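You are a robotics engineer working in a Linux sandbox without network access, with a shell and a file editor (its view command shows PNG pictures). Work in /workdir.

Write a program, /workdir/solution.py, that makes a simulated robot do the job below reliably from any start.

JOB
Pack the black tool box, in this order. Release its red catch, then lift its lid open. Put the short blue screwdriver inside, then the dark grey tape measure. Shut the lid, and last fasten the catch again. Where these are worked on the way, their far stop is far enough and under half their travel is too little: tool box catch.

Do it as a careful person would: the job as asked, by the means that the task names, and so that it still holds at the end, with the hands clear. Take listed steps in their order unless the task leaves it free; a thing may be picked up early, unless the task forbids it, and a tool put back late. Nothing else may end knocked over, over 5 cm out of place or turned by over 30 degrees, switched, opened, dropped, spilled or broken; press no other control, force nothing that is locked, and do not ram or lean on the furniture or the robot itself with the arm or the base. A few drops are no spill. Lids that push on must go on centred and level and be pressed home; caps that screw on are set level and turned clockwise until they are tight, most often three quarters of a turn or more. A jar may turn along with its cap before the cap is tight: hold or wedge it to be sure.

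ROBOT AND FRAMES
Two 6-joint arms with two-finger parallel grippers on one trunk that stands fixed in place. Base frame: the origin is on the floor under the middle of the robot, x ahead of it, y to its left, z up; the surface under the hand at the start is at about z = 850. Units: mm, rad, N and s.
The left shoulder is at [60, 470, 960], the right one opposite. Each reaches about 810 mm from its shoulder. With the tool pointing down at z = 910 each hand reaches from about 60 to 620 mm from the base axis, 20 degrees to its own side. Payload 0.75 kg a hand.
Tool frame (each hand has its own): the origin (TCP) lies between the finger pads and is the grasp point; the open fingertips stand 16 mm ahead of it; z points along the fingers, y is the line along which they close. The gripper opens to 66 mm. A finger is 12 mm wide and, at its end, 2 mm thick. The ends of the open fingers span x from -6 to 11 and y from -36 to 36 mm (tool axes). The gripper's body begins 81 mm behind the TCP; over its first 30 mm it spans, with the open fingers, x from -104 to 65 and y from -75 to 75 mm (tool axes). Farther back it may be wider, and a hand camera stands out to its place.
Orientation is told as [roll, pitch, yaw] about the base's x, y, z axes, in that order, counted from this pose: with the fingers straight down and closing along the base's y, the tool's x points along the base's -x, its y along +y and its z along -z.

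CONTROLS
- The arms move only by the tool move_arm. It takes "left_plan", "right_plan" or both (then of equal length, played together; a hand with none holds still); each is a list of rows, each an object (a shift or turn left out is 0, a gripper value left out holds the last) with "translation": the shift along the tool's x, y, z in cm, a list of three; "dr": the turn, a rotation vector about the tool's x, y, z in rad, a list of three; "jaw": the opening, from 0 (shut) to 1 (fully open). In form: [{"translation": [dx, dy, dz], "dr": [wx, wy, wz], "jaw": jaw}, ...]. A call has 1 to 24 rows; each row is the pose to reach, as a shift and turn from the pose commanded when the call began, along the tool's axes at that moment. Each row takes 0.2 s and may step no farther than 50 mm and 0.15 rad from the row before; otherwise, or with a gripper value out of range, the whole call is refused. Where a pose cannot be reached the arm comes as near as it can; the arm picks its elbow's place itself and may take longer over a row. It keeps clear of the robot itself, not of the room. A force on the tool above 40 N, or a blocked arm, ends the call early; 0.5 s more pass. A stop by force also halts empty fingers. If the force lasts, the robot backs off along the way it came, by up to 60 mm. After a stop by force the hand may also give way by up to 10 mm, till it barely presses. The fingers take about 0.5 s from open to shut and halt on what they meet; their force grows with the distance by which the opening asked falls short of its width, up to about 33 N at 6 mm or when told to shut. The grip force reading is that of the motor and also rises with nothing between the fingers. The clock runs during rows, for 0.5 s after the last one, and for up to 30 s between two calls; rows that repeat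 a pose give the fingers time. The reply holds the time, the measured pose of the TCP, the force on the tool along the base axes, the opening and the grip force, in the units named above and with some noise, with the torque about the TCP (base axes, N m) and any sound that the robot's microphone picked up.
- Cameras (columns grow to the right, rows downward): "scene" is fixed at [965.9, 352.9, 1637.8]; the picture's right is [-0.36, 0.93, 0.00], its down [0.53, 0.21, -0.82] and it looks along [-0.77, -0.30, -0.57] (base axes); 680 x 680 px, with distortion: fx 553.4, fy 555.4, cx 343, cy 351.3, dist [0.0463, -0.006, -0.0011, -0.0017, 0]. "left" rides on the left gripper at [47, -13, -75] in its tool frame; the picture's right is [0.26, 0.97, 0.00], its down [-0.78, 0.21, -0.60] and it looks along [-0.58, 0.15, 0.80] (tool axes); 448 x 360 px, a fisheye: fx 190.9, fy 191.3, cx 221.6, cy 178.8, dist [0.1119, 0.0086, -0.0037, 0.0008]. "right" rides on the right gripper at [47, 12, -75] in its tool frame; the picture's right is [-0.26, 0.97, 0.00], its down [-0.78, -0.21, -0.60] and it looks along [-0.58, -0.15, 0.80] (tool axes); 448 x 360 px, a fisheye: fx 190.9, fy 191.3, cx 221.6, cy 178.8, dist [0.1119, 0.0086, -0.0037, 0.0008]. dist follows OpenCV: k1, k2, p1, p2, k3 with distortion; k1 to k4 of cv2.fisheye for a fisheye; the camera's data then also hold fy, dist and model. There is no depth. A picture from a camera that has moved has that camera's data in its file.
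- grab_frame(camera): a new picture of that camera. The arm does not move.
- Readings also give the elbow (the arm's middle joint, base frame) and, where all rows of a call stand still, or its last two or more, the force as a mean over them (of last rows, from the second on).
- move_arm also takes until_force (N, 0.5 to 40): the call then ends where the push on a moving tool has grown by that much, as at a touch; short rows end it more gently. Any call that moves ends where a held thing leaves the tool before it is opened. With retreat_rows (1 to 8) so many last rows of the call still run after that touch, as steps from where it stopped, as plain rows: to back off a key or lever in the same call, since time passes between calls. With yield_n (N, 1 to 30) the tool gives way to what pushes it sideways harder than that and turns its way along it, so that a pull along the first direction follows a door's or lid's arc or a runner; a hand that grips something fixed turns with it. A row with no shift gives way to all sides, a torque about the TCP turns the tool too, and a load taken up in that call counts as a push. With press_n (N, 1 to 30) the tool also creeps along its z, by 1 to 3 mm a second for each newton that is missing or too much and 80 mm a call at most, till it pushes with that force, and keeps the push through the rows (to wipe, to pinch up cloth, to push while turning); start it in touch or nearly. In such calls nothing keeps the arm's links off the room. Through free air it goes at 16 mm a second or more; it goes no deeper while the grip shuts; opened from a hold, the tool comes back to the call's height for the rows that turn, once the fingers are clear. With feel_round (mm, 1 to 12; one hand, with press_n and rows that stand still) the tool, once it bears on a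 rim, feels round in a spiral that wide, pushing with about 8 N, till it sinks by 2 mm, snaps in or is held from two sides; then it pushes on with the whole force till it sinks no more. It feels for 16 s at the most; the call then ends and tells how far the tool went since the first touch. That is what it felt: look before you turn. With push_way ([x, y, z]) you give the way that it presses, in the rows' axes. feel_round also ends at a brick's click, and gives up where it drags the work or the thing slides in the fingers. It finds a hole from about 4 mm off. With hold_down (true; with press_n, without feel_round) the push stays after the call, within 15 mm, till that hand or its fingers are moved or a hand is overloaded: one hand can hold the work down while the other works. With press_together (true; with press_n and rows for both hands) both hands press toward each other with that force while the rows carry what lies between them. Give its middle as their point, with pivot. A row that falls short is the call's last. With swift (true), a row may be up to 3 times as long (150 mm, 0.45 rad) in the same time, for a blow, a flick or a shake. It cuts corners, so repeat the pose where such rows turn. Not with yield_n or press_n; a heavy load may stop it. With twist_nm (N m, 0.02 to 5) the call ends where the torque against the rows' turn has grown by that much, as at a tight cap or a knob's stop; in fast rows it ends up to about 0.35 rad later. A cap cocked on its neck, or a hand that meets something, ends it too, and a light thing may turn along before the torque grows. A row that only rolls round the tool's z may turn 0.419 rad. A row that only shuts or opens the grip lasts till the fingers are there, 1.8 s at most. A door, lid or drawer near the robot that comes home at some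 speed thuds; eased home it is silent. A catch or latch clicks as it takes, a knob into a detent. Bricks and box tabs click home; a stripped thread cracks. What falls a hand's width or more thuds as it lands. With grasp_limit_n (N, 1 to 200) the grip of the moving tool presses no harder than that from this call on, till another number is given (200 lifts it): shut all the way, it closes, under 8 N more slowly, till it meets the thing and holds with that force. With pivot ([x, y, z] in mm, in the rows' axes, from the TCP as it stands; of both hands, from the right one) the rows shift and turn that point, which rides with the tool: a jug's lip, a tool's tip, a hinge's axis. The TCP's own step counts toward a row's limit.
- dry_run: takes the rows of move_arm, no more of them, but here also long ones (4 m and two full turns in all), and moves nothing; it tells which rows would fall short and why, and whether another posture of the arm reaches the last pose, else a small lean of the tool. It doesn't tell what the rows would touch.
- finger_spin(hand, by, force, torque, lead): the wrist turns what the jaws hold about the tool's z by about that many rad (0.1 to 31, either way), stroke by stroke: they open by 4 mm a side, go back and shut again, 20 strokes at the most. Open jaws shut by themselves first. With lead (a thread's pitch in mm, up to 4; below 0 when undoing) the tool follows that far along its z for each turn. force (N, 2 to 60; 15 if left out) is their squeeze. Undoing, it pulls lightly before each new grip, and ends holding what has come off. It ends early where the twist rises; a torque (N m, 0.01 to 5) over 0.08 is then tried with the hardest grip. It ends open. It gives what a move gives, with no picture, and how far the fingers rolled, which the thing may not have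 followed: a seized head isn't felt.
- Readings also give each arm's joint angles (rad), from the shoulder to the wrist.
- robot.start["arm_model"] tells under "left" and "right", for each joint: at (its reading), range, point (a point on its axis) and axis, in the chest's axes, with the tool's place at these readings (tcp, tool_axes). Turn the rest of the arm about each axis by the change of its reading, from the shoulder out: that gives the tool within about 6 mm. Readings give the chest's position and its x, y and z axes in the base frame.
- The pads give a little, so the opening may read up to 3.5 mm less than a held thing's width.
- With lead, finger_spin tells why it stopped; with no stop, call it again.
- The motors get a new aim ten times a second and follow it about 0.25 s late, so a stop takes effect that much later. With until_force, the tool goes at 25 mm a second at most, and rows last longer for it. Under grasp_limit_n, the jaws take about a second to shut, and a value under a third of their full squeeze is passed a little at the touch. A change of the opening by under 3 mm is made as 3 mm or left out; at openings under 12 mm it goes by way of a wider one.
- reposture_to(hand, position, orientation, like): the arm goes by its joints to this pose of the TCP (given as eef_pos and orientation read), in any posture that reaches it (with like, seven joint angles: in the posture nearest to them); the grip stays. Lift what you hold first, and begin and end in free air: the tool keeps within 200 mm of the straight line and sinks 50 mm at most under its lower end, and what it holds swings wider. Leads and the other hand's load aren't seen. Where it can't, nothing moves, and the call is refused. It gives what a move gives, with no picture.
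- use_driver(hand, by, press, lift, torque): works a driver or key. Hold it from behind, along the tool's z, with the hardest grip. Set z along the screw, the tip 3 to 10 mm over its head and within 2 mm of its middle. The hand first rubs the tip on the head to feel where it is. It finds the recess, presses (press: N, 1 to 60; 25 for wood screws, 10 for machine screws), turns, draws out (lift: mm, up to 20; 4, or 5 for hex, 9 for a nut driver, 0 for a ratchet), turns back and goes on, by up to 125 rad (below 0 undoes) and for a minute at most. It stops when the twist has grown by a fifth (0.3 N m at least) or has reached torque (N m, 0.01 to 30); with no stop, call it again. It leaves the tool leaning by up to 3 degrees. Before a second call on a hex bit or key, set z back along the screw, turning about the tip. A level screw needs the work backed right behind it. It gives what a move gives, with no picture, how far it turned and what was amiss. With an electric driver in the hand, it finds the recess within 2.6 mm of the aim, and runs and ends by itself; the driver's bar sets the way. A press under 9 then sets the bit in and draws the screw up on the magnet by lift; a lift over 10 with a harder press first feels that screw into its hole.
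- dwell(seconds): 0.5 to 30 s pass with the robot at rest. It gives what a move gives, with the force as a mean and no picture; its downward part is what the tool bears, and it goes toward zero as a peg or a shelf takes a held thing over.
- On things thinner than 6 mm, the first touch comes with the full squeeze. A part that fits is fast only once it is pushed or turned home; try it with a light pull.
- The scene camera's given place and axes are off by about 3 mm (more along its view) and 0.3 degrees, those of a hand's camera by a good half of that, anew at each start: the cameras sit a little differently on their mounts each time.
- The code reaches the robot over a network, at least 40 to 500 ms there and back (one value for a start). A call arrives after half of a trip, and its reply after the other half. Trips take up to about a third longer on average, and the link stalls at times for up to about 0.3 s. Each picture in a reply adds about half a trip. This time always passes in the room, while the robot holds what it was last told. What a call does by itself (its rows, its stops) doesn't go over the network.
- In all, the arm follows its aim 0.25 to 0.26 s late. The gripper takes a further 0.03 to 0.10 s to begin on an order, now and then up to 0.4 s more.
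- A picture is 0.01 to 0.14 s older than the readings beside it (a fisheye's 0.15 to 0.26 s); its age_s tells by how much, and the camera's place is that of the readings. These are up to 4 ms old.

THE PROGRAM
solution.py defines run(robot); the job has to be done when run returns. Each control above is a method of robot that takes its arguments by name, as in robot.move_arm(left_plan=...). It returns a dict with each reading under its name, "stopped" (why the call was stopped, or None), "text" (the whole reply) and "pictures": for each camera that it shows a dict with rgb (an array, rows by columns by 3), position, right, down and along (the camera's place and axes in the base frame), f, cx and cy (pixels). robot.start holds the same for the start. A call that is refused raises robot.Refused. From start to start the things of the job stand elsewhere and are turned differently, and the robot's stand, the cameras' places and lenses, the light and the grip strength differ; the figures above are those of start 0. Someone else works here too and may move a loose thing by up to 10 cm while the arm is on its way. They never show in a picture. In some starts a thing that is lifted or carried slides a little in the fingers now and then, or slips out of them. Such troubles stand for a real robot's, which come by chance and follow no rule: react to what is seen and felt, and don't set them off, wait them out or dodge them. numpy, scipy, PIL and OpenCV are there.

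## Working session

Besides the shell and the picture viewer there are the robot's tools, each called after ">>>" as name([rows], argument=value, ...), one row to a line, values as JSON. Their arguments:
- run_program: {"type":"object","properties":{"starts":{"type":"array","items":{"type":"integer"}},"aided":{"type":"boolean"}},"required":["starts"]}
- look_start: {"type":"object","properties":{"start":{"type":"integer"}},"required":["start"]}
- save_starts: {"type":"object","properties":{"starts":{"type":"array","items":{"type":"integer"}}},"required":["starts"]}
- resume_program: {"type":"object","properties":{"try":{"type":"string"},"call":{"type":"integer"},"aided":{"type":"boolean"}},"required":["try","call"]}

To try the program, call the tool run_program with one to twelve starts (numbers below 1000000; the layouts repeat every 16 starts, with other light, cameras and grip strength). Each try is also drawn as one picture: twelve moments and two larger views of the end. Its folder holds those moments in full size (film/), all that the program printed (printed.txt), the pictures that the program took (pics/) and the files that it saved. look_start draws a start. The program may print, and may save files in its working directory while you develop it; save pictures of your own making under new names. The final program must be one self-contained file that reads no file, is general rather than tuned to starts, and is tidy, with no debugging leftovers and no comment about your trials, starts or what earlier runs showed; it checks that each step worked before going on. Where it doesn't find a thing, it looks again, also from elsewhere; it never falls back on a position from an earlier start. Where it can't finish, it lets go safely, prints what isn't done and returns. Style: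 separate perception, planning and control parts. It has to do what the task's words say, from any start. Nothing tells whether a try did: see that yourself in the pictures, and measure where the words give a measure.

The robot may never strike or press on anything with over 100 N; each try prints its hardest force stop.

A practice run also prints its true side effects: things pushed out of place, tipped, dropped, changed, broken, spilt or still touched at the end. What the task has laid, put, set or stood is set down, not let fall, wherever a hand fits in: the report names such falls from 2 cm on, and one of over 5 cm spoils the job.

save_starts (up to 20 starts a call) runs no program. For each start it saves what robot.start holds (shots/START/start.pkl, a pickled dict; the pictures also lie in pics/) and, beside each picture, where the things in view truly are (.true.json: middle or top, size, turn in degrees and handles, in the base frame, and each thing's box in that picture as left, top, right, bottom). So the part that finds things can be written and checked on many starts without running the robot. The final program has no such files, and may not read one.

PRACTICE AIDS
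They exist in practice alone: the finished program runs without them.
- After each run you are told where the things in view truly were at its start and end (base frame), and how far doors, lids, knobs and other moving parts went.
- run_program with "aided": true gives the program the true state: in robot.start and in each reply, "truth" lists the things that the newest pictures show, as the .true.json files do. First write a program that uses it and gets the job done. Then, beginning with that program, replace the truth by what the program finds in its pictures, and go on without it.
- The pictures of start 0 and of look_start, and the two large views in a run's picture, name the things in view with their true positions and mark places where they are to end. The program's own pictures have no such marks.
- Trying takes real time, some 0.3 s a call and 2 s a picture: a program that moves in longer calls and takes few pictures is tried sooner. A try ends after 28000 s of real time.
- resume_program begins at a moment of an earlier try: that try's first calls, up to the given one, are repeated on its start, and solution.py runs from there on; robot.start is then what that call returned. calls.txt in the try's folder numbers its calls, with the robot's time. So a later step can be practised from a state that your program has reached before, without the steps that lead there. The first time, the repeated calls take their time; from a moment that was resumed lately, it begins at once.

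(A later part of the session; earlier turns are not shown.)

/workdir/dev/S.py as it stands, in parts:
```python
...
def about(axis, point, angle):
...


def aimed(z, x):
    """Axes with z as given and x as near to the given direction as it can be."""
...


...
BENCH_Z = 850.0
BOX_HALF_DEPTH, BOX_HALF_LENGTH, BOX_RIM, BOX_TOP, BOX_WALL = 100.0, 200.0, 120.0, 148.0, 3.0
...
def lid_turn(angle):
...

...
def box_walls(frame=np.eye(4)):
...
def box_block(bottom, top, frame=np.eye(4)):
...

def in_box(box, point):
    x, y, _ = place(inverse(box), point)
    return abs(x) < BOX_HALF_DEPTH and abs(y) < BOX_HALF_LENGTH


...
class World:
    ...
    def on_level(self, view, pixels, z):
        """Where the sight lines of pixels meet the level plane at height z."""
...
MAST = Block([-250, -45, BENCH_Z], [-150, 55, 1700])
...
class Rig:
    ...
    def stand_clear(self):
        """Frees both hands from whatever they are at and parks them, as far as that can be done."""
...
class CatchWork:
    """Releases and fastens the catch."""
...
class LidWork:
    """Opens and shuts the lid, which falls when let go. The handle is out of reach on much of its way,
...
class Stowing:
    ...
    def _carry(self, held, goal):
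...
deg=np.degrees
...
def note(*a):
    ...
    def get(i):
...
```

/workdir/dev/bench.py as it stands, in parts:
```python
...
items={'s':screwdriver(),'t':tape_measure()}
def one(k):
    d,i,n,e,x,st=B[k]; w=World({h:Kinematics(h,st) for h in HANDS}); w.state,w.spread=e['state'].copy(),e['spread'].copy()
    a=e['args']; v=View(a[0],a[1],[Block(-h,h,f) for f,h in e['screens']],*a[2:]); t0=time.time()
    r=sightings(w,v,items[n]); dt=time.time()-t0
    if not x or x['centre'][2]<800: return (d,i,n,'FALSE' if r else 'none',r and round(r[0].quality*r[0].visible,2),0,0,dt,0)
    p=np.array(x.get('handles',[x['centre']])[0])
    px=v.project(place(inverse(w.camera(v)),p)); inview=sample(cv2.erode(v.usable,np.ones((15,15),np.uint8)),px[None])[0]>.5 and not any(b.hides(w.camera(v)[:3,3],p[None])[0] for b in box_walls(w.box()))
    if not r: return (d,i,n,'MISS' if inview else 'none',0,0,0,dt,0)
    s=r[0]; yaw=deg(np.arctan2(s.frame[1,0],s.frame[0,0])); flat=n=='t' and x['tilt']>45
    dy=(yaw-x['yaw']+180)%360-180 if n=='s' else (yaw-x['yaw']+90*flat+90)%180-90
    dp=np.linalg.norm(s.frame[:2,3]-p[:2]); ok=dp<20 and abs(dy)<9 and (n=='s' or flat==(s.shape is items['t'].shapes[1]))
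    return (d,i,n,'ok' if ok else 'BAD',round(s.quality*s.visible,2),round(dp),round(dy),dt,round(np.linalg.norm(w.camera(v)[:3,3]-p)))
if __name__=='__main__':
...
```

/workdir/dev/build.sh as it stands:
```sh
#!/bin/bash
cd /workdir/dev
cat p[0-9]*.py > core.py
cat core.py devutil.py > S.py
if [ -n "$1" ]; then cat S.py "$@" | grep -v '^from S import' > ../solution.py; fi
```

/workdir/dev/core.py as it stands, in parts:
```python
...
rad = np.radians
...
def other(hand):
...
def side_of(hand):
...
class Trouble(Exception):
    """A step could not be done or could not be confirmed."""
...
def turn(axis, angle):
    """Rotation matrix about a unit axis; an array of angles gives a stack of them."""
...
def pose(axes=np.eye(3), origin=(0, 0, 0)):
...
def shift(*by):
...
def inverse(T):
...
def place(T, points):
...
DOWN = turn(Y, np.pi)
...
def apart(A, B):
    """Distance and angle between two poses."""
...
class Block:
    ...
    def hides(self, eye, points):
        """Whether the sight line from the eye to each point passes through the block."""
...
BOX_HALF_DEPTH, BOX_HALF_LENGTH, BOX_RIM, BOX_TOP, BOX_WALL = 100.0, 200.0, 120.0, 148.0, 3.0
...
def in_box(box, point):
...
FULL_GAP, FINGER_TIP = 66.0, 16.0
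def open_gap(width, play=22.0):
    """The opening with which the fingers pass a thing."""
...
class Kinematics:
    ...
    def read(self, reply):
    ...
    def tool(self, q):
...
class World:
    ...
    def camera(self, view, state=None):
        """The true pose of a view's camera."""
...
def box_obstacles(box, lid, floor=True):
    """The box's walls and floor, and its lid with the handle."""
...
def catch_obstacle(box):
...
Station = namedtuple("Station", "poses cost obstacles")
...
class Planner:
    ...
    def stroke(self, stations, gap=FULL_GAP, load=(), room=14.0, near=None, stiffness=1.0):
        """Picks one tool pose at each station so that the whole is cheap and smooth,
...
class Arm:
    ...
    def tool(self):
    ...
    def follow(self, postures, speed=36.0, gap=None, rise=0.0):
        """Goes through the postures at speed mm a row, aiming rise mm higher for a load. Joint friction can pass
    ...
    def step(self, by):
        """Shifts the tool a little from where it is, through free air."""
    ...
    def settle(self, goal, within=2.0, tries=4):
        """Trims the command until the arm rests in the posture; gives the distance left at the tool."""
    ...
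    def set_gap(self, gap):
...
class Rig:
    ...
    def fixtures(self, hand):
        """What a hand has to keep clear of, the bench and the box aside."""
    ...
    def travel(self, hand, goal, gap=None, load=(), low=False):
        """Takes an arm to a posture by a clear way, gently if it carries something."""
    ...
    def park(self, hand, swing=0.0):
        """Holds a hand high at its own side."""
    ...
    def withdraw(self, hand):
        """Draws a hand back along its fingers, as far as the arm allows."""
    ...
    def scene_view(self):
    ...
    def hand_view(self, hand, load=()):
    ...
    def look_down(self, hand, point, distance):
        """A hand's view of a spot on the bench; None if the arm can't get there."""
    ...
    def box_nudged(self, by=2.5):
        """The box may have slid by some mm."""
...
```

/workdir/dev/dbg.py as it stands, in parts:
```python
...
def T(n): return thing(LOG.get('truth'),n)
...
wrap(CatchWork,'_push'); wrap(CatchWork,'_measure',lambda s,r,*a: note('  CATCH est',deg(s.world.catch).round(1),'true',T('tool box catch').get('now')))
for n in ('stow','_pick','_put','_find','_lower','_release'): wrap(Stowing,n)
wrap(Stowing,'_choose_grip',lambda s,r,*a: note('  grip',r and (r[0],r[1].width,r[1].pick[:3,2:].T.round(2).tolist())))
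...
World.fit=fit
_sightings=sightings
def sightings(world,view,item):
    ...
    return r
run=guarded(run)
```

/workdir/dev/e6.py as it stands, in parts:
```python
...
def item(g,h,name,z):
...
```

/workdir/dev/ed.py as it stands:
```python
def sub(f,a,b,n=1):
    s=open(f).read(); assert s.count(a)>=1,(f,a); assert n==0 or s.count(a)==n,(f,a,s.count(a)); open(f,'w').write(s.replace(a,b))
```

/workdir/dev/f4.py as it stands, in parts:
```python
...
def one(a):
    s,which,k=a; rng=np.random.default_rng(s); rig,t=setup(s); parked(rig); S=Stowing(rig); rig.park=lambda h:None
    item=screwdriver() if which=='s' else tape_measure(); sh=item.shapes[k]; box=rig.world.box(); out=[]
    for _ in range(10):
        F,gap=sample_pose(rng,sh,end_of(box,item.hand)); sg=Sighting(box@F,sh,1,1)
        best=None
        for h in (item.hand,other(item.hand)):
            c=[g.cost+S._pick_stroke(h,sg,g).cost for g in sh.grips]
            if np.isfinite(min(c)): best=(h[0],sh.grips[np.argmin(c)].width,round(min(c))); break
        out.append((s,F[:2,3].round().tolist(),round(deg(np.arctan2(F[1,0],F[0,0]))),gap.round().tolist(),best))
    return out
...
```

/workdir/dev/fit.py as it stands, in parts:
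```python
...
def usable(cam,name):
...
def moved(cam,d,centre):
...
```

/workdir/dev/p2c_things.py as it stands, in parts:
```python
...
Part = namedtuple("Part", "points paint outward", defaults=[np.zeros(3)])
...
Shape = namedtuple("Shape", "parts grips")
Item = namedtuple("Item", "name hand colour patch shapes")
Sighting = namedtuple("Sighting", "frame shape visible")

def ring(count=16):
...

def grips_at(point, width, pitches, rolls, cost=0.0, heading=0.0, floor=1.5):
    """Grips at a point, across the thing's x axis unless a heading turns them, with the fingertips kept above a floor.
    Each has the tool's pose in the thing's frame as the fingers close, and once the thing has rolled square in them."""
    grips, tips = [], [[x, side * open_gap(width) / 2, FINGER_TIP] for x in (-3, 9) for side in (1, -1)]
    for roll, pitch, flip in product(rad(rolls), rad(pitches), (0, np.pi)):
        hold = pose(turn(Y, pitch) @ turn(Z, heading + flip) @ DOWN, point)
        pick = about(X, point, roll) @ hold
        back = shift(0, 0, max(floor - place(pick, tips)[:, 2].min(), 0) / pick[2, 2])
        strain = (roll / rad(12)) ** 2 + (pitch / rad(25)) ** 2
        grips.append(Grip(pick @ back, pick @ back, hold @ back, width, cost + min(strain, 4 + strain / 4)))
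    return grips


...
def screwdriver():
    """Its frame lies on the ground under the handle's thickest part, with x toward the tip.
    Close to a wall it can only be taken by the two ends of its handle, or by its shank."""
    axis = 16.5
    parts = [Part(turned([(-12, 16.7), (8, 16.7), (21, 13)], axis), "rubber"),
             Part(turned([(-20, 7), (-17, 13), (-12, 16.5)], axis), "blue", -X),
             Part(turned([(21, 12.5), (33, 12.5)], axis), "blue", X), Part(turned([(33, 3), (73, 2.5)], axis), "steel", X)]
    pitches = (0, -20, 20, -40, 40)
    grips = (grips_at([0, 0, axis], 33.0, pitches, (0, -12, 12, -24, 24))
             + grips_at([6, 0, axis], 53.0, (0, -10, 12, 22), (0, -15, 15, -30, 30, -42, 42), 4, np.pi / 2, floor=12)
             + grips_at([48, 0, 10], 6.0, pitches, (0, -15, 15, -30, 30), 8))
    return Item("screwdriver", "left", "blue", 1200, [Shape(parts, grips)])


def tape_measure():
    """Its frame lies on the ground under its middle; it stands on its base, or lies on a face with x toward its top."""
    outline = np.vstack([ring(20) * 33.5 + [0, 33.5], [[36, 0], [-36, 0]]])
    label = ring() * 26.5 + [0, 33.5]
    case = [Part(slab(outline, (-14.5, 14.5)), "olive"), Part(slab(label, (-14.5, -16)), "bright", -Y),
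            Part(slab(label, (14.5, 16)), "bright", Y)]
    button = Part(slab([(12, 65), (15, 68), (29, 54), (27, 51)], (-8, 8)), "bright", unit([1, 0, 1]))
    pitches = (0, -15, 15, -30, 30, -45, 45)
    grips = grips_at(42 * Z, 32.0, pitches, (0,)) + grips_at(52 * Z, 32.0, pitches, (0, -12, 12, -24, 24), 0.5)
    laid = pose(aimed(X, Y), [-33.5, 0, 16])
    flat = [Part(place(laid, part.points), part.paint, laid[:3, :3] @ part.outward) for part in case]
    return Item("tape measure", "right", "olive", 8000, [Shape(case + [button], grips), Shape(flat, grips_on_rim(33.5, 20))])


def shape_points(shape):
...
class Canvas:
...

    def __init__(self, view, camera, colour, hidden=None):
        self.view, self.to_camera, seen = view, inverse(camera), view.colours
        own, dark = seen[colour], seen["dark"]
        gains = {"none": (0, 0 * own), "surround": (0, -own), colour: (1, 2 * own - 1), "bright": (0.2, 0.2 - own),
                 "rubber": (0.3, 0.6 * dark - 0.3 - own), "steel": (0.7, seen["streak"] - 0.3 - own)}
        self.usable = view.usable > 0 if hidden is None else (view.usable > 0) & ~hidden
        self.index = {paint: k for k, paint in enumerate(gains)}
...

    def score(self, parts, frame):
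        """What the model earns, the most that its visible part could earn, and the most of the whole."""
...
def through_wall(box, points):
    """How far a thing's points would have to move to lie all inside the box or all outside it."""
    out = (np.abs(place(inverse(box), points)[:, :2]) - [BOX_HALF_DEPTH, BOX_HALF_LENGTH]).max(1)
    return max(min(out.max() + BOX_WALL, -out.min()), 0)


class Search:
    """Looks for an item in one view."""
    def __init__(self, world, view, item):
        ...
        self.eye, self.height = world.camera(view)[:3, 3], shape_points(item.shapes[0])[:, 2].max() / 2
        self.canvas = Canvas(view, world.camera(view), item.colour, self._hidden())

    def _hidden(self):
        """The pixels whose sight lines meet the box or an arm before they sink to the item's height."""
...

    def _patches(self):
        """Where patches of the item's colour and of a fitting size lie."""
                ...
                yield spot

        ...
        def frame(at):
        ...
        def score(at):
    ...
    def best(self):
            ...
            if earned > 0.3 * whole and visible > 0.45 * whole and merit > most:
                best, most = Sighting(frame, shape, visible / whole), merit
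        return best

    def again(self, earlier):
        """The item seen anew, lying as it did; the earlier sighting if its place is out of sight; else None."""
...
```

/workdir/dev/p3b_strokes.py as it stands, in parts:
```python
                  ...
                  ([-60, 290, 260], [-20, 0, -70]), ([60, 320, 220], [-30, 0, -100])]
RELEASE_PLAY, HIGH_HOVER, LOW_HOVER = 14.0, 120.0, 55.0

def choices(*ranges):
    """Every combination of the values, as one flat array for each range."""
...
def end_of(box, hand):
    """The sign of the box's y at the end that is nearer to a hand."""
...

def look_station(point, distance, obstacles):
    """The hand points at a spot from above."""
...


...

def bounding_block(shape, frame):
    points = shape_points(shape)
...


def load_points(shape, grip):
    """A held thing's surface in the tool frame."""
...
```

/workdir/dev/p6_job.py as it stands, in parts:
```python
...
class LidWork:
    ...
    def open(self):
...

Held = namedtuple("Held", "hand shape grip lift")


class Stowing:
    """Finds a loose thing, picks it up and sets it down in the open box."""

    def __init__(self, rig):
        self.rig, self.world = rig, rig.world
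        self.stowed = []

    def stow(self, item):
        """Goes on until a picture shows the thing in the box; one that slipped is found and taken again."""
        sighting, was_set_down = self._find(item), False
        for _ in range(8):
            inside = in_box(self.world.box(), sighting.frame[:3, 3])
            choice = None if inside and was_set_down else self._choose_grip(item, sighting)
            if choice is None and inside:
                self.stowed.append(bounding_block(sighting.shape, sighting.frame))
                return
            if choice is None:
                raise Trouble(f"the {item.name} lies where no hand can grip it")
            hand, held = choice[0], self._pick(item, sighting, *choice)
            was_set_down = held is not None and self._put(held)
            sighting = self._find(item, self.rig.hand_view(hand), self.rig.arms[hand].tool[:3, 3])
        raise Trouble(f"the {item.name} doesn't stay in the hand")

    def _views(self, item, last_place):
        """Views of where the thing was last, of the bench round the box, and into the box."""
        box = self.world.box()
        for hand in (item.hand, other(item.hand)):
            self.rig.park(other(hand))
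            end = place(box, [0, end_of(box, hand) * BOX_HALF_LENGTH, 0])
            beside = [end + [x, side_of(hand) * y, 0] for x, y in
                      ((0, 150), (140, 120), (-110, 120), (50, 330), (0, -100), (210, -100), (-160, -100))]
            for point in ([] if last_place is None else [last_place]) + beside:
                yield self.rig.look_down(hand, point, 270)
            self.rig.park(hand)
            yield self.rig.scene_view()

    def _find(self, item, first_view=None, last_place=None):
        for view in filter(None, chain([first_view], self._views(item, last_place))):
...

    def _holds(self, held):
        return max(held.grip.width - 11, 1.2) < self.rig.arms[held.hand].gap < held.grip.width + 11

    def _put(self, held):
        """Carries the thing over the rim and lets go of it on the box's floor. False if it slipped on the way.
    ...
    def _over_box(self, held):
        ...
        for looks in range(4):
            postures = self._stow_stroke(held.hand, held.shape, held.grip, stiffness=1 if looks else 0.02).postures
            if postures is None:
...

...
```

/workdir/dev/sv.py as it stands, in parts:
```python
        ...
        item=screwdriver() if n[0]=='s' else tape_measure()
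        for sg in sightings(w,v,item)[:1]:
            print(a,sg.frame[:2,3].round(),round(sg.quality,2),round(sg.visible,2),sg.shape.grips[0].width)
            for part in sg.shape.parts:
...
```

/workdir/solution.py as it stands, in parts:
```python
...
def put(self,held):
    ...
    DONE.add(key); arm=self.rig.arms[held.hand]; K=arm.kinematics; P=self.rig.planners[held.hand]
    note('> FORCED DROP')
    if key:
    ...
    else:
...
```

```bash
cd /workdir/dev; python - <<'EOF'
from ed import sub
sub('p2c_things.py','"frame shape visible"','"frame shape"')
sub('p2c_things.py','Sighting(frame, shape, visible / whole), merit','Sighting(frame, shape), merit')
s=open('p3b_strokes.py').read()
a=s.index('def look_station'); b=s.index('def bounding_block')
s=s[:a]+'''def blindness(poses, spot, radius, obstacles):
    """For each tool pose, the share of a ring round a spot that is hidden from the hand's camera."""
    eyes, points = (poses @ HAND_CAMERA)[:, None, :3, 3], spot + radius * ring(8) @ [X, Y]
    return np.any([block.hides(eyes, points) for block in obstacles], 0).mean(1)


def pointing_down(point, tilts):
    """Tool poses at a point, leaning every way by each tilt and turned every way, and the tilt of each."""
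    bearing, tilt, yaw = choices(rad(np.arange(0, 360, 45)), rad(tilts), rad(np.arange(0, 360, 30)))
    return pose(turn(Z, bearing) @ turn(Y, tilt) @ turn(Z, yaw - bearing) @ DOWN, point), tilt


def look_station(point, distance, obstacles):
    """The hand points at a spot from above, from where it sees most round it."""
    poses, tilt = pointing_down(point, [0, 12, 25])
    poses = poses @ shift(0, 0, -distance)
    return Station(poses, (tilt / rad(20)) ** 2 + 8 * blindness(poses, point + 15 * Z, 80, obstacles), obstacles)


def pick_stations(frame, grip, lift, obstacles):
    """Along the fingers to a grip, best with the thing in sight, and then straight up."""
    high, low = (frame @ grip.entry @ shift(0, 0, -back) for back in (HIGH_HOVER, LOW_HOVER))
    hovers = [Station(np.array([high, shift(0, 0, HIGH_HOVER - LOW_HOVER) @ low]), np.array([0, 10]), obstacles),
              Station(low[None], 15 * blindness(low[None], frame[:3, 3] + 25 * Z, 10, obstacles), obstacles)]
    return hovers + [Station(frame @ T[None], 0, obstacles) for T in (grip.entry, grip.pick, shift(0, 0, lift) @ grip.pick)]


def roomier(box, point):
    """A place clear of the box's walls, on the same side of them as a point."""
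    x, y, z = place(inverse(box), point)
    if in_box(box, point):
        return place(box, [0, np.clip(y, -ROOMY_Y, ROOMY_Y), z])
    return place(box, [x, np.sign(y) * max(abs(y) + 30, 2 * BOX_HALF_LENGTH - ROOMY_Y), z])


def drag_stations(start, end, obstacles):
    """The tips of the shut fingers come down on a point, go to another, and rise."""
    poses, tilt = pointing_down(start, [0, 15, 28, 40])
    poses, way = poses @ shift(0, 0, -FINGER_TIP), end - start
    steps = [LOW_HOVER * Z, 0 * Z, way / 2, way, way + LOW_HOVER * Z]
    return [Station(shift(step) @ poses, (tilt / rad(25)) ** 2, obstacles) for step in steps]


def stow_stations(box, hand, grip, top, obstacles):
    """Straight down from a height into the hand's own half of the open box, till the thing it holds meets the floor."""
    yaw, x, y = choices(rad(np.arange(0, 360, 15)), [-30, -10, 10, 30, 50], [60, 90, 120, 150])
    spots = box @ pose(turn(Z, yaw), np.stack([x, end_of(box, hand) * y, 0 * x], 1)) @ grip
    return [Station(shift(0, 0, z) @ spots, ((y - ROOMY_Y) / 80) ** 2, obstacles) for z in np.linspace(top, BOX_WALL + 2, 3)]


'''+s[b:]
s=s.replace('RELEASE_PLAY, HIGH_HOVER, LOW_HOVER = 14.0, 120.0, 55.0','RELEASE_PLAY, HIGH_HOVER, LOW_HOVER, ROOMY_Y, DRAG_PRESS = 14.0, 120.0, 55.0, 100.0, 8.0\nHAND_CAMERA = shift(47, 0, -75)')
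open('p3b_strokes.py','w').write(s)

s=open('p6_job.py').read()
a=s.index('Held = namedtuple'); b=s.index('    def _holds(self, held):')
s=s[:a]+'''Held = namedtuple("Held", "hand shape grip lift")


class Stowing:
    """Finds a loose thing, picks it up and sets it down in the open box."""

    def __init__(self, rig):
        self.rig, self.world = rig, rig.world
        self.stowed = []

    def stow(self, item):
        """Goes on until a picture shows the thing in the box after it was set down. One that slipped is found and
        taken again; where the fingers can't get hold of it, it is first drawn away from the box's wall."""
        sighting, was_set_down, misses = self._find(item), False, 0
        for _ in range(12):
            if was_set_down and self._inside(sighting):
                break
            choice = None if misses > 1 and self._inside(sighting) else self._choose_grip(item, sighting)
            if choice:
                hand, held = choice[0], self._pick(item, sighting, *choice)
                was_set_down, misses = (self._put(held), 0) if held else (False, misses + 1)
            else:
                hand, was_set_down, misses = self._drag(item, sighting), False, 0
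            if hand is None:
                break
            sighting = self._find(item, hand)
        if not self._inside(sighting):
            raise Trouble(f"the {item.name} can't be got hold of")
        if not was_set_down:
            print(f"The {item.name} slipped into the box and couldn't be set down anew.")
        self.stowed.append(bounding_block(sighting.shape, sighting.frame))

    def _inside(self, sighting):
        return in_box(self.world.box(), sighting.frame[:3, 3])

    def _views(self, item, last_hand):
        """Views from the hand that was at the thing, then of the bench round the box and into it, the nearest first."""
        box, last_place = self.world.box(), None
        if last_hand:
            yield self.rig.hand_view(last_hand)
            last_place = self.rig.arms[last_hand].tool[:3, 3]
        for hand in (item.hand, other(item.hand)):
            self.rig.park(other(hand))
            end, side = end_of(box, hand), side_of(hand)
            spots = [place(box, [0, end * BOX_HALF_LENGTH, 0]) + [x, side * y, 0] for x, y in
                     ((0, 150), (140, 120), (-110, 120), (50, 330), (210, -100), (-160, -100))]
            spots += list(place(box, [[0, end * 115, 0], [0, end * 20, 0]]))
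            if last_hand:
                spots.sort(key=lambda spot: np.linalg.norm(spot - last_place))
            for spot in spots:
                yield self.rig.look_down(hand, spot, 270)
            self.rig.park(hand)
            yield self.rig.scene_view()

    def _find(self, item, last_hand=None):
        for view in filter(None, self._views(item, last_hand)):
            sighting = Search(self.world, view, item).best()
            if sighting:
                return sighting
        raise Trouble(f"the {item.name} can't be found")

    def _surroundings(self, hand):
        obstacles = box_obstacles(self.world.box(), self.world.lid, floor=False)
        return obstacles + [catch_obstacle(self.world.box())] + self.rig.fixtures(hand) + self.stowed

    def _stow_stroke(self, hand, shape, grip, from_inside, stiffness=0.02):
        top = LOW_LIFT if from_inside else BOX_RIM + 40
        stations = stow_stations(self.world.box(), hand, grip.hold, top, self._surroundings(hand))
        return self.rig.planners[hand].stroke(stations, open_gap(grip.width, RELEASE_PLAY), load_points(shape, grip.hold),
                                              room=30, near=self.rig.arms[hand].q, stiffness=stiffness)

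    def _pick_stroke(self, hand, sighting, grip):
        lift = LOW_LIFT if self._inside(sighting) else HIGH_LIFT
        stations = pick_stations(sighting.frame, grip, lift, self._surroundings(hand))
        return self.rig.planners[hand].stroke(stations, open_gap(grip.width))

    def _choose_grip(self, item, sighting):
        """The hand and the grip that serve best both for picking up and for setting down; None if there is none."""
        shape = sighting.shape
        for hand in (item.hand, other(item.hand)):
            self.rig.park(other(hand))
            costs = [grip.cost + self._pick_stroke(hand, sighting, grip).cost for grip in shape.grips]
            best, least = None, np.inf
            for k in np.argsort(costs)[:10]:
                if costs[k] + 2 < least:
                    total = costs[k] + self._stow_stroke(hand, shape, shape.grips[k], self._inside(sighting)).cost
                    best, least = (k, total) if total < least else (best, least)
            if best is not None:
                return hand, shape.grips[best]
        return None

    def _drag(self, item, sighting):
        """Draws the thing to a roomier place with the fingertips on its top. Gives the hand; None if neither reaches."""
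        top = place(sighting.frame, shape_points(sighting.shape)[:, 2].max() * Z)
        for hand in (item.hand, other(item.hand)):
            self.rig.park(other(hand))
            arm, stations = self.rig.arms[hand], drag_stations(top, roomier(self.world.box(), top), self._surroundings(hand))
            postures = self.rig.planners[hand].stroke(stations, 0, near=arm.q, stiffness=0.02).postures
            if postures is not None:
                self.rig.travel(hand, postures[0], 0, low=True)
                arm.settle(postures[0])
                if arm.follow(postures[1:2], 10, rise=-DRAG_PRESS):
                    arm.follow(postures[2:4], 6, rise=-DRAG_PRESS)
                arm.step(LOW_HOVER * Z)
                arm.set_gap(FULL_GAP / 2)
                self.rig.box_nudged(5)
                return hand
        return None

    def _close_in(self, item, sighting, hand, grip):
        """Comes down on the thing in stages and looks at each. Gives the postures that pick it up,
        or None if it isn't where it was."""
        for stage in (0, 1, 1, 1):
            postures = self._pick_stroke(hand, sighting, grip).postures
            if postures is None:
                return None
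            self.rig.travel(hand, postures[stage], open_gap(grip.width), low=True)
            seen = Search(self.world, self.rig.hand_view(hand), item).again(sighting)
            if seen is None:
                return None
            if stage and apart(seen.frame, sighting.frame)[0] < 8:
                newest = self._pick_stroke(hand, seen, grip).postures
                return postures if newest is None else newest
            sighting = seen
        return None

    def _pick(self, item, sighting, hand, grip):
        """Grips and lifts the thing; None if it got away."""
        arm, postures = self.rig.arms[hand], self._close_in(item, sighting, hand, grip)
        if postures is None:
            return None
        held = Held(hand, sighting.shape, grip, postures[3:], self._inside(sighting))
        if arm.follow(postures[1:3], 12):
            arm.settle(postures[2], tries=3)
            if not np.allclose(grip.entry, grip.pick):
                arm.follow(postures[3:4], 4)
                arm.settle(postures[3], tries=2)
            arm.set_gap(0)
            if self._holds(held):
                arm.follow(postures[4:], 15)
                if self._holds(held):
                    return held
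        arm.set_gap(open_gap(grip.width))
        self.rig.withdraw(hand)
        return None

'''+s[b:]
s=s.replace('"hand shape grip lift"','"hand shape grip lift from_inside"')
s=s.replace('self._stow_stroke(held.hand, held.shape, held.grip, stiffness=1 if looks else 0.02)','self._stow_stroke(held.hand, held.shape, held.grip, held.from_inside, 1 if looks else 0.02)')
open('p6_job.py','w').write(s)
sub('p3b_strokes.py','HAND_CAMERA =','LOW_LIFT, HIGH_LIFT = 30.0, 70.0\nHAND_CAMERA =')

s=open('dbg.py').read()
a=s.index('_sightings=sightings'); b=s.index('run=guarded')
s=s[:a]+'''_best=Search.best
def best(self):
    r=_best(self); x=T('stubby screwdriver' if self.item.name[0]=='s' else 'tape measure')
    note('  SEE',self.item.name[:4],x.get('handles',[x.get('centre')])[0],x.get('yaw'),x.get('tilt'),[(s.frame[:2,3].round().tolist(),round(deg(np.arctan2(s.frame[1,0],s.frame[0,0]))),int(s.shape.grips[0].width)) for s in [r] if s])
    return r
Search.best=best
'''+s[b:]
s=s.replace("'_lower','_release')","'_lower','_release','_drag')")
open('dbg.py','w').write(s)
sub('bench.py',"r=sightings(w,v,items[n]);","Q=Search(w,v,items[n]); r=[s for s in [Q.best()] if s]; qq=lambda s: (lambda e:e[0]/e[2])(Q.canvas.score(s.shape.parts,s.frame));")
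sub('bench.py',"r[0].quality*r[0].visible","qq(r[0])"); sub('bench.py',"s.quality*s.visible","qq(s)")
sub('sv.py',"sightings(w,v,item)[:1]","filter(None,[Search(w,v,item).best()])"); sub('sv.py',"round(sg.quality,2),round(sg.visible,2),","")
sub('f4.py','Sighting(box@F,sh,1,1)','Sighting(box@F,sh)')
EOF
./build.sh; python mkb.py; python bench.py; python f4.py s 0 0
```

```text
437
s {'ok': 164, 'BAD': 6, 'MISS': 3, 'FALSE': 0, 'none': 44} yaw [2. 4.] pos [ 5. 11.] q [0.34 0.45 0.58] time [0.39 1.99]
  010_start37:33:s(B,0.74,6,10) 010_start39:15:s(B,0.53,10,175) 013_start52:23:s(B,0.47,15,-178) 014_start34:21:s(M,0,0,0) 014_start52:16:s(B,0.31,29,-41) 014_start52:26:s(M,0,0,0) 014_start56:18:s(B,0.34,40,-38) 014_start56:23:s(B,0.34,2,11) 014_start57:16:s(M,0,0,0)
t {'ok': 190, 'BAD': 1, 'MISS': 1, 'FALSE': 0, 'none': 28} yaw [1. 4.] pos [ 3. 10.] q [0.35 0.54 0.79] time [0.55 2.44]
  010_start36:19:t(B,0.45,3,88) 012_start43:23:t(M,0,0,0)
Counter({('l', 33.0): 80, ('l', 53.0): 41, None: 21, ('r', 53.0): 6, ('r', 6.0): 5, ('l', 6.0): 4, ('r', 33.0): 3})
```

```bash
cd /workdir/dev; python sv.py 010_start39:15:s 013_start52:23:s 014_start34:21:s 014_start56:18:s 014_start57:16:s 010_start36:19:t
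```

```text
010_start39:15:s [385. -20.] 33.0
013_start52:23:s [300.  84.] 33.0
014_start56:18:s [370. 161.] 33.0
010_start36:19:t [ 366. -142.] 32.0
```

View /workdir/tmp/a.png

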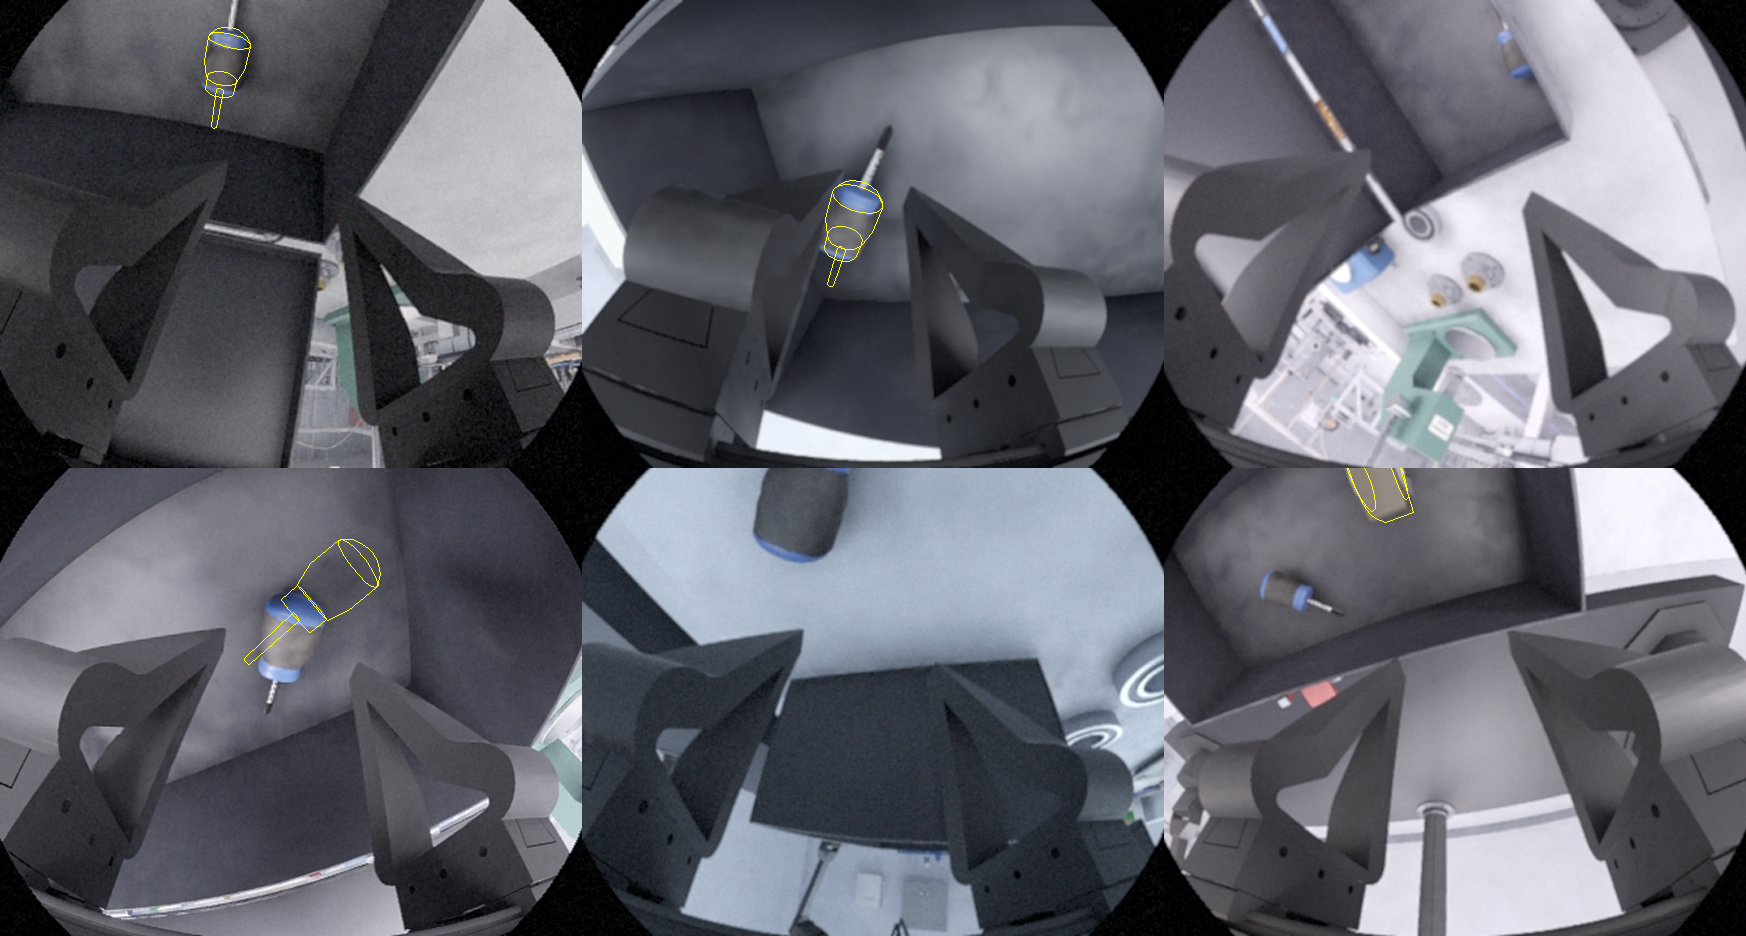

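```bash
cd /workdir/dev; python - <<'EOF'
from ed import sub
sub('p2c_things.py','''    def __init__(self, view, camera, colour, hidden=None):
        self.view, self.to_camera, seen = view, inverse(camera), view.colours
        own, dark = seen[colour], seen["dark"]
''','''    def __init__(self, view, camera, colour, hidden=False, on_dark=False):
        """hidden marks pixels to leave out, on_dark those where dark paint doesn't stand out."""
        self.view, self.to_camera, seen = view, inverse(camera), view.colours
        own, dark = seen[colour], np.where(on_dark, 0.8, seen["dark"])
''')
sub('p2c_things.py','view.usable > 0 if hidden is None else (view.usable > 0) & ~hidden','np.where(hidden, 0, view.usable) > 0')
sub('p2c_things.py','item.colour, self._hidden())','item.colour, *self._masks())')
s=open('p2c_things.py').read()
a=s.index('    def _hidden'); b=s.index('    def _patches')
s=s[:a]+'''    def _masks(self):
        """The pixels whose sight lines meet the box or an arm before they sink to the item's height,
        and those whose sight lines end in the box."""
        box, (height, width) = self.world.box(), self.view.usable.shape
        rows, cols = np.indices((height, width))[:, ::4, ::4]
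        points = self.world.on_level(self.view, np.stack([cols, rows], -1) + 1.5, BENCH_Z + self.height)
        blocks = [*box_walls(box), box_block(BOX_RIM, BOX_TOP, box @ lid_turn(self.world.lid)), *self.view.screens]
        hidden = np.any([block.hides(self.eye, points) for block in blocks], 0)
        return [mask.repeat(4, 0).repeat(4, 1)[:height, :width] for mask in (hidden, in_box(box, points))]

'''+s[b:]
open('p2c_things.py','w').write(s)
sub('p1_geometry.py','''def in_box(box, point):
    x, y, _ = place(inverse(box), point)
    return abs(x) < BOX_HALF_DEPTH and abs(y) < BOX_HALF_LENGTH
''','''def beyond_walls(box, points):
    """How far points lie outside the box's footprint; below 0 inside."""
    return (np.abs(place(inverse(box), points)[..., :2]) - [BOX_HALF_DEPTH, BOX_HALF_LENGTH]).max(-1)


def in_box(box, points):
    return beyond_walls(box, points) < 0
''')
sub('p2c_things.py','out = (np.abs(place(inverse(box), points)[:, :2]) - [BOX_HALF_DEPTH, BOX_HALF_LENGTH]).max(1)','out = beyond_walls(box, points)')
EOF
./build.sh; python bench.py s
for a in 6 12; do sed -i "s/^    pitches = (0, -20, 20, -40, 40)/    parts = [Part(place(about(Y, [3, 0, axis], rad($a)), p.points), p.paint, p.outward) for p in parts]\n&/" S.py; echo tilt $a; python bench.py s; ./build.sh; done
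```

```text
s {'ok': 167, 'BAD': 2, 'MISS': 4, 'FALSE': 0, 'none': 44} yaw [2. 4.] pos [ 5. 11.] q [0.34 0.44 0.56] time [0.42 1.15]
  010_start37:33:s(B,0.63,6,10) 010_start39:15:s(B,0.41,10,174) 014_start34:21:s(M,0,0,0) 014_start52:16:s(M,0,0,0) 014_start52:26:s(M,0,0,0) 014_start57:16:s(M,0,0,0)
tilt 6
s {'ok': 169, 'BAD': 0, 'MISS': 4, 'FALSE': 0, 'none': 44} yaw [1. 4.] pos [ 5. 11.] q [0.36 0.45 0.62] time [0.51 2.27]
  014_start34:21:s(M,0,0,0) 014_start52:16:s(M,0,0,0) 014_start52:26:s(M,0,0,0) 014_start57:16:s(M,0,0,0)
tilt 12
s {'ok': 168, 'BAD': 0, 'MISS': 5, 'FALSE': 0, 'none': 44} yaw [2.  4.3] pos [ 5. 12.] q [0.33 0.42 0.65] time [0.47 1.33]
  010_start38:12:s(M,0,0,0) 014_start34:21:s(M,0,0,0) 014_start52:16:s(M,0,0,0) 014_start52:26:s(M,0,0,0) 014_start57:16:s(M,0,0,0)
```

```bash
cd /workdir/dev; python - <<'EOF'
from ed import sub
sub('p2c_things.py','''    pitches = (0, -20, 20, -40, 40)
''','''    pitches = (0, -20, 20, -40, 40)
''')
sub('p2c_things.py','''[Shape(parts, grips)])''','''[Shape(moved(parts, about(Y, [3, 0, axis], rad(6))), grips)])''')
sub('p2c_things.py','''    Close to a wall it can only be taken by the two ends of its handle, or by its shank."""''','''    It rests level or on its tip, so the model lies halfway. Close to a wall it can only be taken by the
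    two ends of its handle, or by its shank."""''')
sub('p2c_things.py','''    laid = pose(aimed(X, Y), [-33.5, 0, 16])
    flat = [Part(place(laid, part.points), part.paint, laid[:3, :3] @ part.outward) for part in case]
''','''    flat = moved(case, pose(aimed(X, Y), [-33.5, 0, 16]))
''')
sub('p2c_things.py','''def grips_at(''','''def moved(parts, T):
    return [Part(place(T, part.points), part.paint, T[:3, :3] @ part.outward) for part in parts]


def grips_at(''')
EOF
cat > drop.py <<'EOF'
from S import *
_put=Stowing._put; _stow=Stowing.stow; ARMED=[0]; ROUNDS=3
def put(self,held):
    if not ARMED[0]: 
        r=_put(self,held); ARMED.append(r); return r
    ARMED[0]=0; arm=self.rig.arms[held.hand]; P=self.rig.planners[held.hand]
    box=self.world.box(); rng=np.random.default_rng(int(arm.tool[0,3]*100))
    for _ in range(30):
        spot=box@pose(turn(Z,rng.uniform(0,6.3)),[rng.uniform(-60,60),end_of(box,held.hand)*rng.uniform(110,195),rng.uniform(150,165)])@held.grip.hold
        st=P.stroke([Station(spot[None],0,self._surroundings(held.hand))],47,near=arm.q,stiffness=.02)
        if st.cost<8: break
    try:
        if held.from_inside: arm.step(Z*60)
        self._carry(held,st.postures[0])
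    except Exception as e: note('hook',e)
    note('> FORCED DROP',place(inverse(box),arm.tool[:3,3]).round())
    arm.set_gap(open_gap(held.grip.width))
    return False
def stow(self,item):
    for k in range(ROUNDS):
        ARMED[:]=[1]; t0=self.rig.link.reply['clock']
        if k: self.stowed.pop()
        try: _stow(self,item); r='ok' if ARMED[-1] is True else 'LEFT'
        except Trouble as e: r='TROUBLE '+str(e); self.stowed.append(self.stowed[-1] if self.stowed else MAST); self.rig.stand_clear()
        print('RESULT',item.name[:4],k,r,round(self.rig.link.reply['clock']-t0)); note('> RESULT',r)
        if r!='ok': break
Stowing._put=put; Stowing.stow=stow
LidWork.shut=lambda self:None
_tt=CatchWork.turn_to
CatchWork.turn_to=lambda self,g: _tt(self,g) if g else None
EOF
./build.sh dbg.py drop.py
```

```text
(no output)
```

>>> run_program(starts=[57,34,56,52], aided=true)

```text
start 57: the program ran to its end; ended at 784 s after 382 calls; force stops 10, the hardest at 51 N; side effects: tool box was pushed out of place; picture: runs/015_start57/film.png
truly, at the start (base frame, mm): tool box catch middle [317.0, 31.0, 961.0], turned to 0.0 degrees (shut 0.0, open 70.0); tool box lid middle [427.0, 13.0, 996.0], turned to -0.0 degrees (shut 0.0, open 105.0); stubby screwdriver middle [454.0, 289.0, 866.0], turned 57.0 degrees; tool box middle [431.0, 13.0, 912.0], turned -5.0 degrees; tape measure middle [435.0, -296.0, 883.0], turned 152.0 degrees
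truly, at the end (base frame, mm): tool box catch middle [308.0, 166.0, 938.0], turned to 70.0 degrees (shut 0.0, open 70.0); tool box lid middle [566.0, 91.0, 1063.0], turned to 105.0 degrees (shut 0.0, open 105.0); stubby screwdriver middle [445.0, 202.0, 862.0], turned 71.0 degrees; tool box middle [416.0, 121.0, 912.0], turned -11.0 degrees; tape measure middle [496.0, 242.0, 886.0], turned -78.0 degrees
truly, parts that move: tool box catch turns from 0 (shut) to 70 (open) degrees: 0 at the start, 0 to 70 on the way, 70 at the end; tool box lid turns from 0 (shut) to 105 (open) degrees: -0 at the start, -0 to 105 on the way, 105 at the end; bronze bush of cover one slides from 0 (shut) to 14 (open) mm: 0 at the start, 0 to 0 on the way, 0 at the end; bronze bush of cover two slides from 0 (shut) to 14 (open) mm: 0 at the start, 0 to 0 on the way, 0 at the end; press lever turns from 0 (shut) to 95 (open) degrees: -0 at the start, -0 to -0 on the way, -0 at the end; left bench drawer slides from 0 (shut) to 380 (open) mm: 0 at the start, 0 to 0 on the way, 0 at the end; press ram slides from 0 (shut) to 42 (open) mm: -0 at the start, -0 to -0 on the way, -0 at the end; right bench drawer slides from 0 (shut) to 380 (open) mm: 0 at the start, 0 to 0 on the way, 0 at the end
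RESULT scre 0 ok 61
RESULT scre 1 ok 82
RESULT scre 2 ok 70
RESULT tape 0 ok 64
RESULT tape 1 ok 58
RESULT tape 2 TROUBLE the tape measure can't be got hold of 360
The tool box is packed and fastened.

start 34: the program ran to its end; ended at 679 s after 281 calls; force stops 1, the hardest at 40 N; side effects: stubby screwdriver was dropped, not set down; stubby screwdriver was let fall 15 cm into its place; picture: runs/015_start34/film.png
truly, at the start (base frame, mm): tool box catch middle [314.0, -25.0, 961.0], turned to 0.0 degrees (shut 0.0, open 70.0); tool box lid middle [422.0, -52.0, 996.0], turned to -0.0 degrees (shut 0.0, open 105.0); stubby screwdriver middle [461.0, 382.0, 866.0], turned -55.0 degrees; tool box middle [426.0, -53.0, 912.0], turned -9.0 degrees; tape measure middle [328.0, -389.0, 883.0], turned 99.0 degrees
truly, at the end (base frame, mm): tool box catch middle [317.0, -11.0, 938.0], turned to 70.0 degrees (shut 0.0, open 70.0); tool box lid middle [577.0, -78.0, 1063.0], turned to 105.0 degrees (shut 0.0, open 105.0); stubby screwdriver middle [402.0, -140.0, 869.0], turned 100.0 degrees; tool box middle [427.0, -53.0, 912.0], turned -10.0 degrees; tape measure middle [325.0, -678.0, 883.0], turned 101.0 degrees
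truly, parts that move: tool box catch turns from 0 (shut) to 70 (open) degrees: 0 at the start, 0 to 70 on the way, 70 at the end; tool box lid turns from 0 (shut) to 105 (open) degrees: -0 at the start, -0 to 105 on the way, 105 at the end; right bench drawer slides from 0 (shut) to 380 (open) mm: 0 at the start, 0 to 0 on the way, 0 at the end; bronze bush of cover one slides from 0 (shut) to 14 (open) mm: 0 at the start, 0 to 0 on the way, 0 at the end; bronze bush of cover two slides from 0 (shut) to 14 (open) mm: 0 at the start, 0 to 0 on the way, 0 at the end; left bench drawer slides from 0 (shut) to 380 (open) mm: 0 at the start, 0 to 0 on the way, 0 at the end; press ram slides from 0 (shut) to 42 (open) mm: -0 at the start, -0 to -0 on the way, -0 at the end; heater switch turns from 0 (shut) to 90 (open) degrees: 0 at the start, 0 to 0 on the way, 0 at the end
RESULT scre 0 ok 119
RESULT scre 1 ok 86
RESULT scre 2 ok 89
RESULT tape 0 TROUBLE the tape measure can't be got hold of 279
The tool box is packed and fastened.

start 56: the program ran to its end; ended at 563 s after 286 calls; force stops 0; side effects: none; picture: runs/015_start56/film.png
truly, at the start (base frame, mm): tool box catch middle [272.0, 30.0, 961.0], turned to 0.0 degrees (shut 0.0, open 70.0); tool box lid middle [382.0, 14.0, 996.0], turned to -0.0 degrees (shut 0.0, open 105.0); stubby screwdriver middle [394.0, 333.0, 866.0], turned -31.0 degrees; tool box middle [386.0, 14.0, 912.0], turned -4.0 degrees; tape measure middle [280.0, -238.0, 883.0], turned 179.0 degrees; bronze bush of cover one middle [570.0, 363.0, 884.0], slid to 0.0 (shut 0.0, open 14.0); bearing cover middle [570.0, 363.0, 865.0], turned -90.0 degrees; press ram middle [720.0, 500.0, 1074.0], slid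 to -0.0 (shut 0.0, open 42.0); press lever middle [741.0, 441.0, 1227.0], turned to -0.0 degrees (shut 0.0, open 95.0)
truly, at the end (base frame, mm): tool box catch middle [273.0, 46.0, 938.0], turned to 70.0 degrees (shut 0.0, open 70.0); tool box lid middle [538.0, 4.0, 1063.0], turned to 105.0 degrees (shut 0.0, open 105.0); stubby screwdriver middle [400.0, 105.0, 866.0], turned -19.0 degrees; tool box middle [386.0, 15.0, 912.0], turned -4.0 degrees; tape measure middle [338.0, -15.0, 886.0], turned 163.0 degrees; bronze bush of cover one middle [570.0, 363.0, 884.0], slid to 0.0 (shut 0.0, open 14.0); bearing cover middle [570.0, 363.0, 865.0], turned -90.0 degrees
truly, parts that move: tool box catch turns from 0 (shut) to 70 (open) degrees: 0 at the start, 0 to 70 on the way, 70 at the end; tool box lid turns from 0 (shut) to 105 (open) degrees: -0 at the start, -0 to 105 on the way, 105 at the end; bronze bush of cover one slides from 0 (shut) to 14 (open) mm: 0 at the start, 0 to 0 on the way, 0 at the end; press ram slides from 0 (shut) to 42 (open) mm: -0 at the start, -0 to -0 on the way, -0 at the end; press lever turns from 0 (shut) to 95 (open) degrees: -0 at the start, -0 to -0 on the way, -0 at the end; bronze bush of cover two slides from 0 (shut) to 14 (open) mm: 0 at the start, 0 to 0 on the way, 0 at the end; left bench drawer slides from 0 (shut) to 380 (open) mm: 0 at the start, 0 to 0 on the way, 0 at the end; right bench drawer slides from 0 (shut) to 380 (open) mm: 0 at the start, 0 to 0 on the way, 0 at the end
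RESULT scre 0 ok 70
RESULT scre 1 ok 71
RESULT scre 2 ok 70
RESULT tape 0 ok 60
RESULT tape 1 ok 60
The tape measure slipped into the box and couldn't be set down anew.
RESULT tape 2 LEFT 126
The tool box is packed and fastened.

start 52: the program ran to its end; ended at 511 s after 256 calls; force stops 0; side effects: stubby screwdriver was dropped, not set down; stubby screwdriver was let fall 14 cm into its place; picture: runs/015_start52/film.png
truly, at the start (base frame, mm): tool box catch middle [189.0, -41.0, 961.0], turned to 0.0 degrees (shut 0.0, open 70.0); tool box lid middle [300.0, -50.0, 996.0], turned to -0.0 degrees (shut 0.0, open 105.0); stubby screwdriver middle [363.0, 256.0, 866.0], turned -100.0 degrees; tool box middle [304.0, -50.0, 912.0], turned 0.0 degrees; tape measure middle [330.0, -351.0, 883.0], turned 109.0 degrees; grease tin middle [510.0, -100.0, 869.0], turned -90.0 degrees; bronze bush of cover one middle [500.0, 270.0, 884.0], slid to 0.0 (shut 0.0, open 14.0); press ram middle [720.0, 450.0, 1074.0], slid to -0.0 (shut 0.0, open 42.0); bearing cover middle [500.0, 270.0, 865.0], turned -90.0 degrees; ball bearing middle [500.0, 20.0, 859.0], turned -90.0 degrees; press lever middle [741.0, 390.0, 1227.0], turned to -0.0 degrees (shut 0.0, open 95.0)
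truly, at the end (base frame, mm): tool box catch middle [188.0, -28.0, 938.0], turned to 70.0 degrees (shut 0.0, open 70.0); tool box lid middle [455.0, -53.0, 1063.0], turned to 105.0 degrees (shut 0.0, open 105.0); stubby screwdriver middle [305.0, 58.0, 869.0], turned 175.0 degrees; tool box middle [303.0, -52.0, 912.0], turned 0.0 degrees; tape measure middle [287.0, -138.0, 886.0], turned 2.0 degrees; bronze bush of cover one middle [500.0, 270.0, 884.0], slid to 0.0 (shut 0.0, open 14.0); bearing cover middle [500.0, 270.0, 865.0], turned -90.0 degrees; press ram middle [720.0, 450.0, 1074.0], slid to -0.0 (shut 0.0, open 42.0)
truly, parts that move: tool box catch turns from 0 (shut) to 70 (open) degrees: 0 at the start, 0 to 70 on the way, 70 at the end; tool box lid turns from 0 (shut) to 105 (open) degrees: -0 at the start, -0 to 105 on the way, 105 at the end; bronze bush of cover one slides from 0 (shut) to 14 (open) mm: 0 at the start, 0 to 0 on the way, 0 at the end; press ram slides from 0 (shut) to 42 (open) mm: -0 at the start, -0 to -0 on the way, -0 at the end; press lever turns from 0 (shut) to 95 (open) degrees: -0 at the start, -0 to -0 on the way, -0 at the end; bronze bush of cover two slides from 0 (shut) to 14 (open) mm: 0 at the start, 0 to 0 on the way, 0 at the end; left bench drawer slides from 0 (shut) to 380 (open) mm: 0 at the start, 0 to 0 on the way, 0 at the end; right bench drawer slides from 0 (shut) to 380 (open) mm: 0 at the start, 0 to 0 on the way, 0 at the end
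RESULT scre 0 ok 51
RESULT scre 1 ok 58
RESULT scre 2 ok 77
RESULT tape 0 ok 63
RESULT tape 1 ok 89
RESULT tape 2 ok 55
The tool box is packed and fastened.
```

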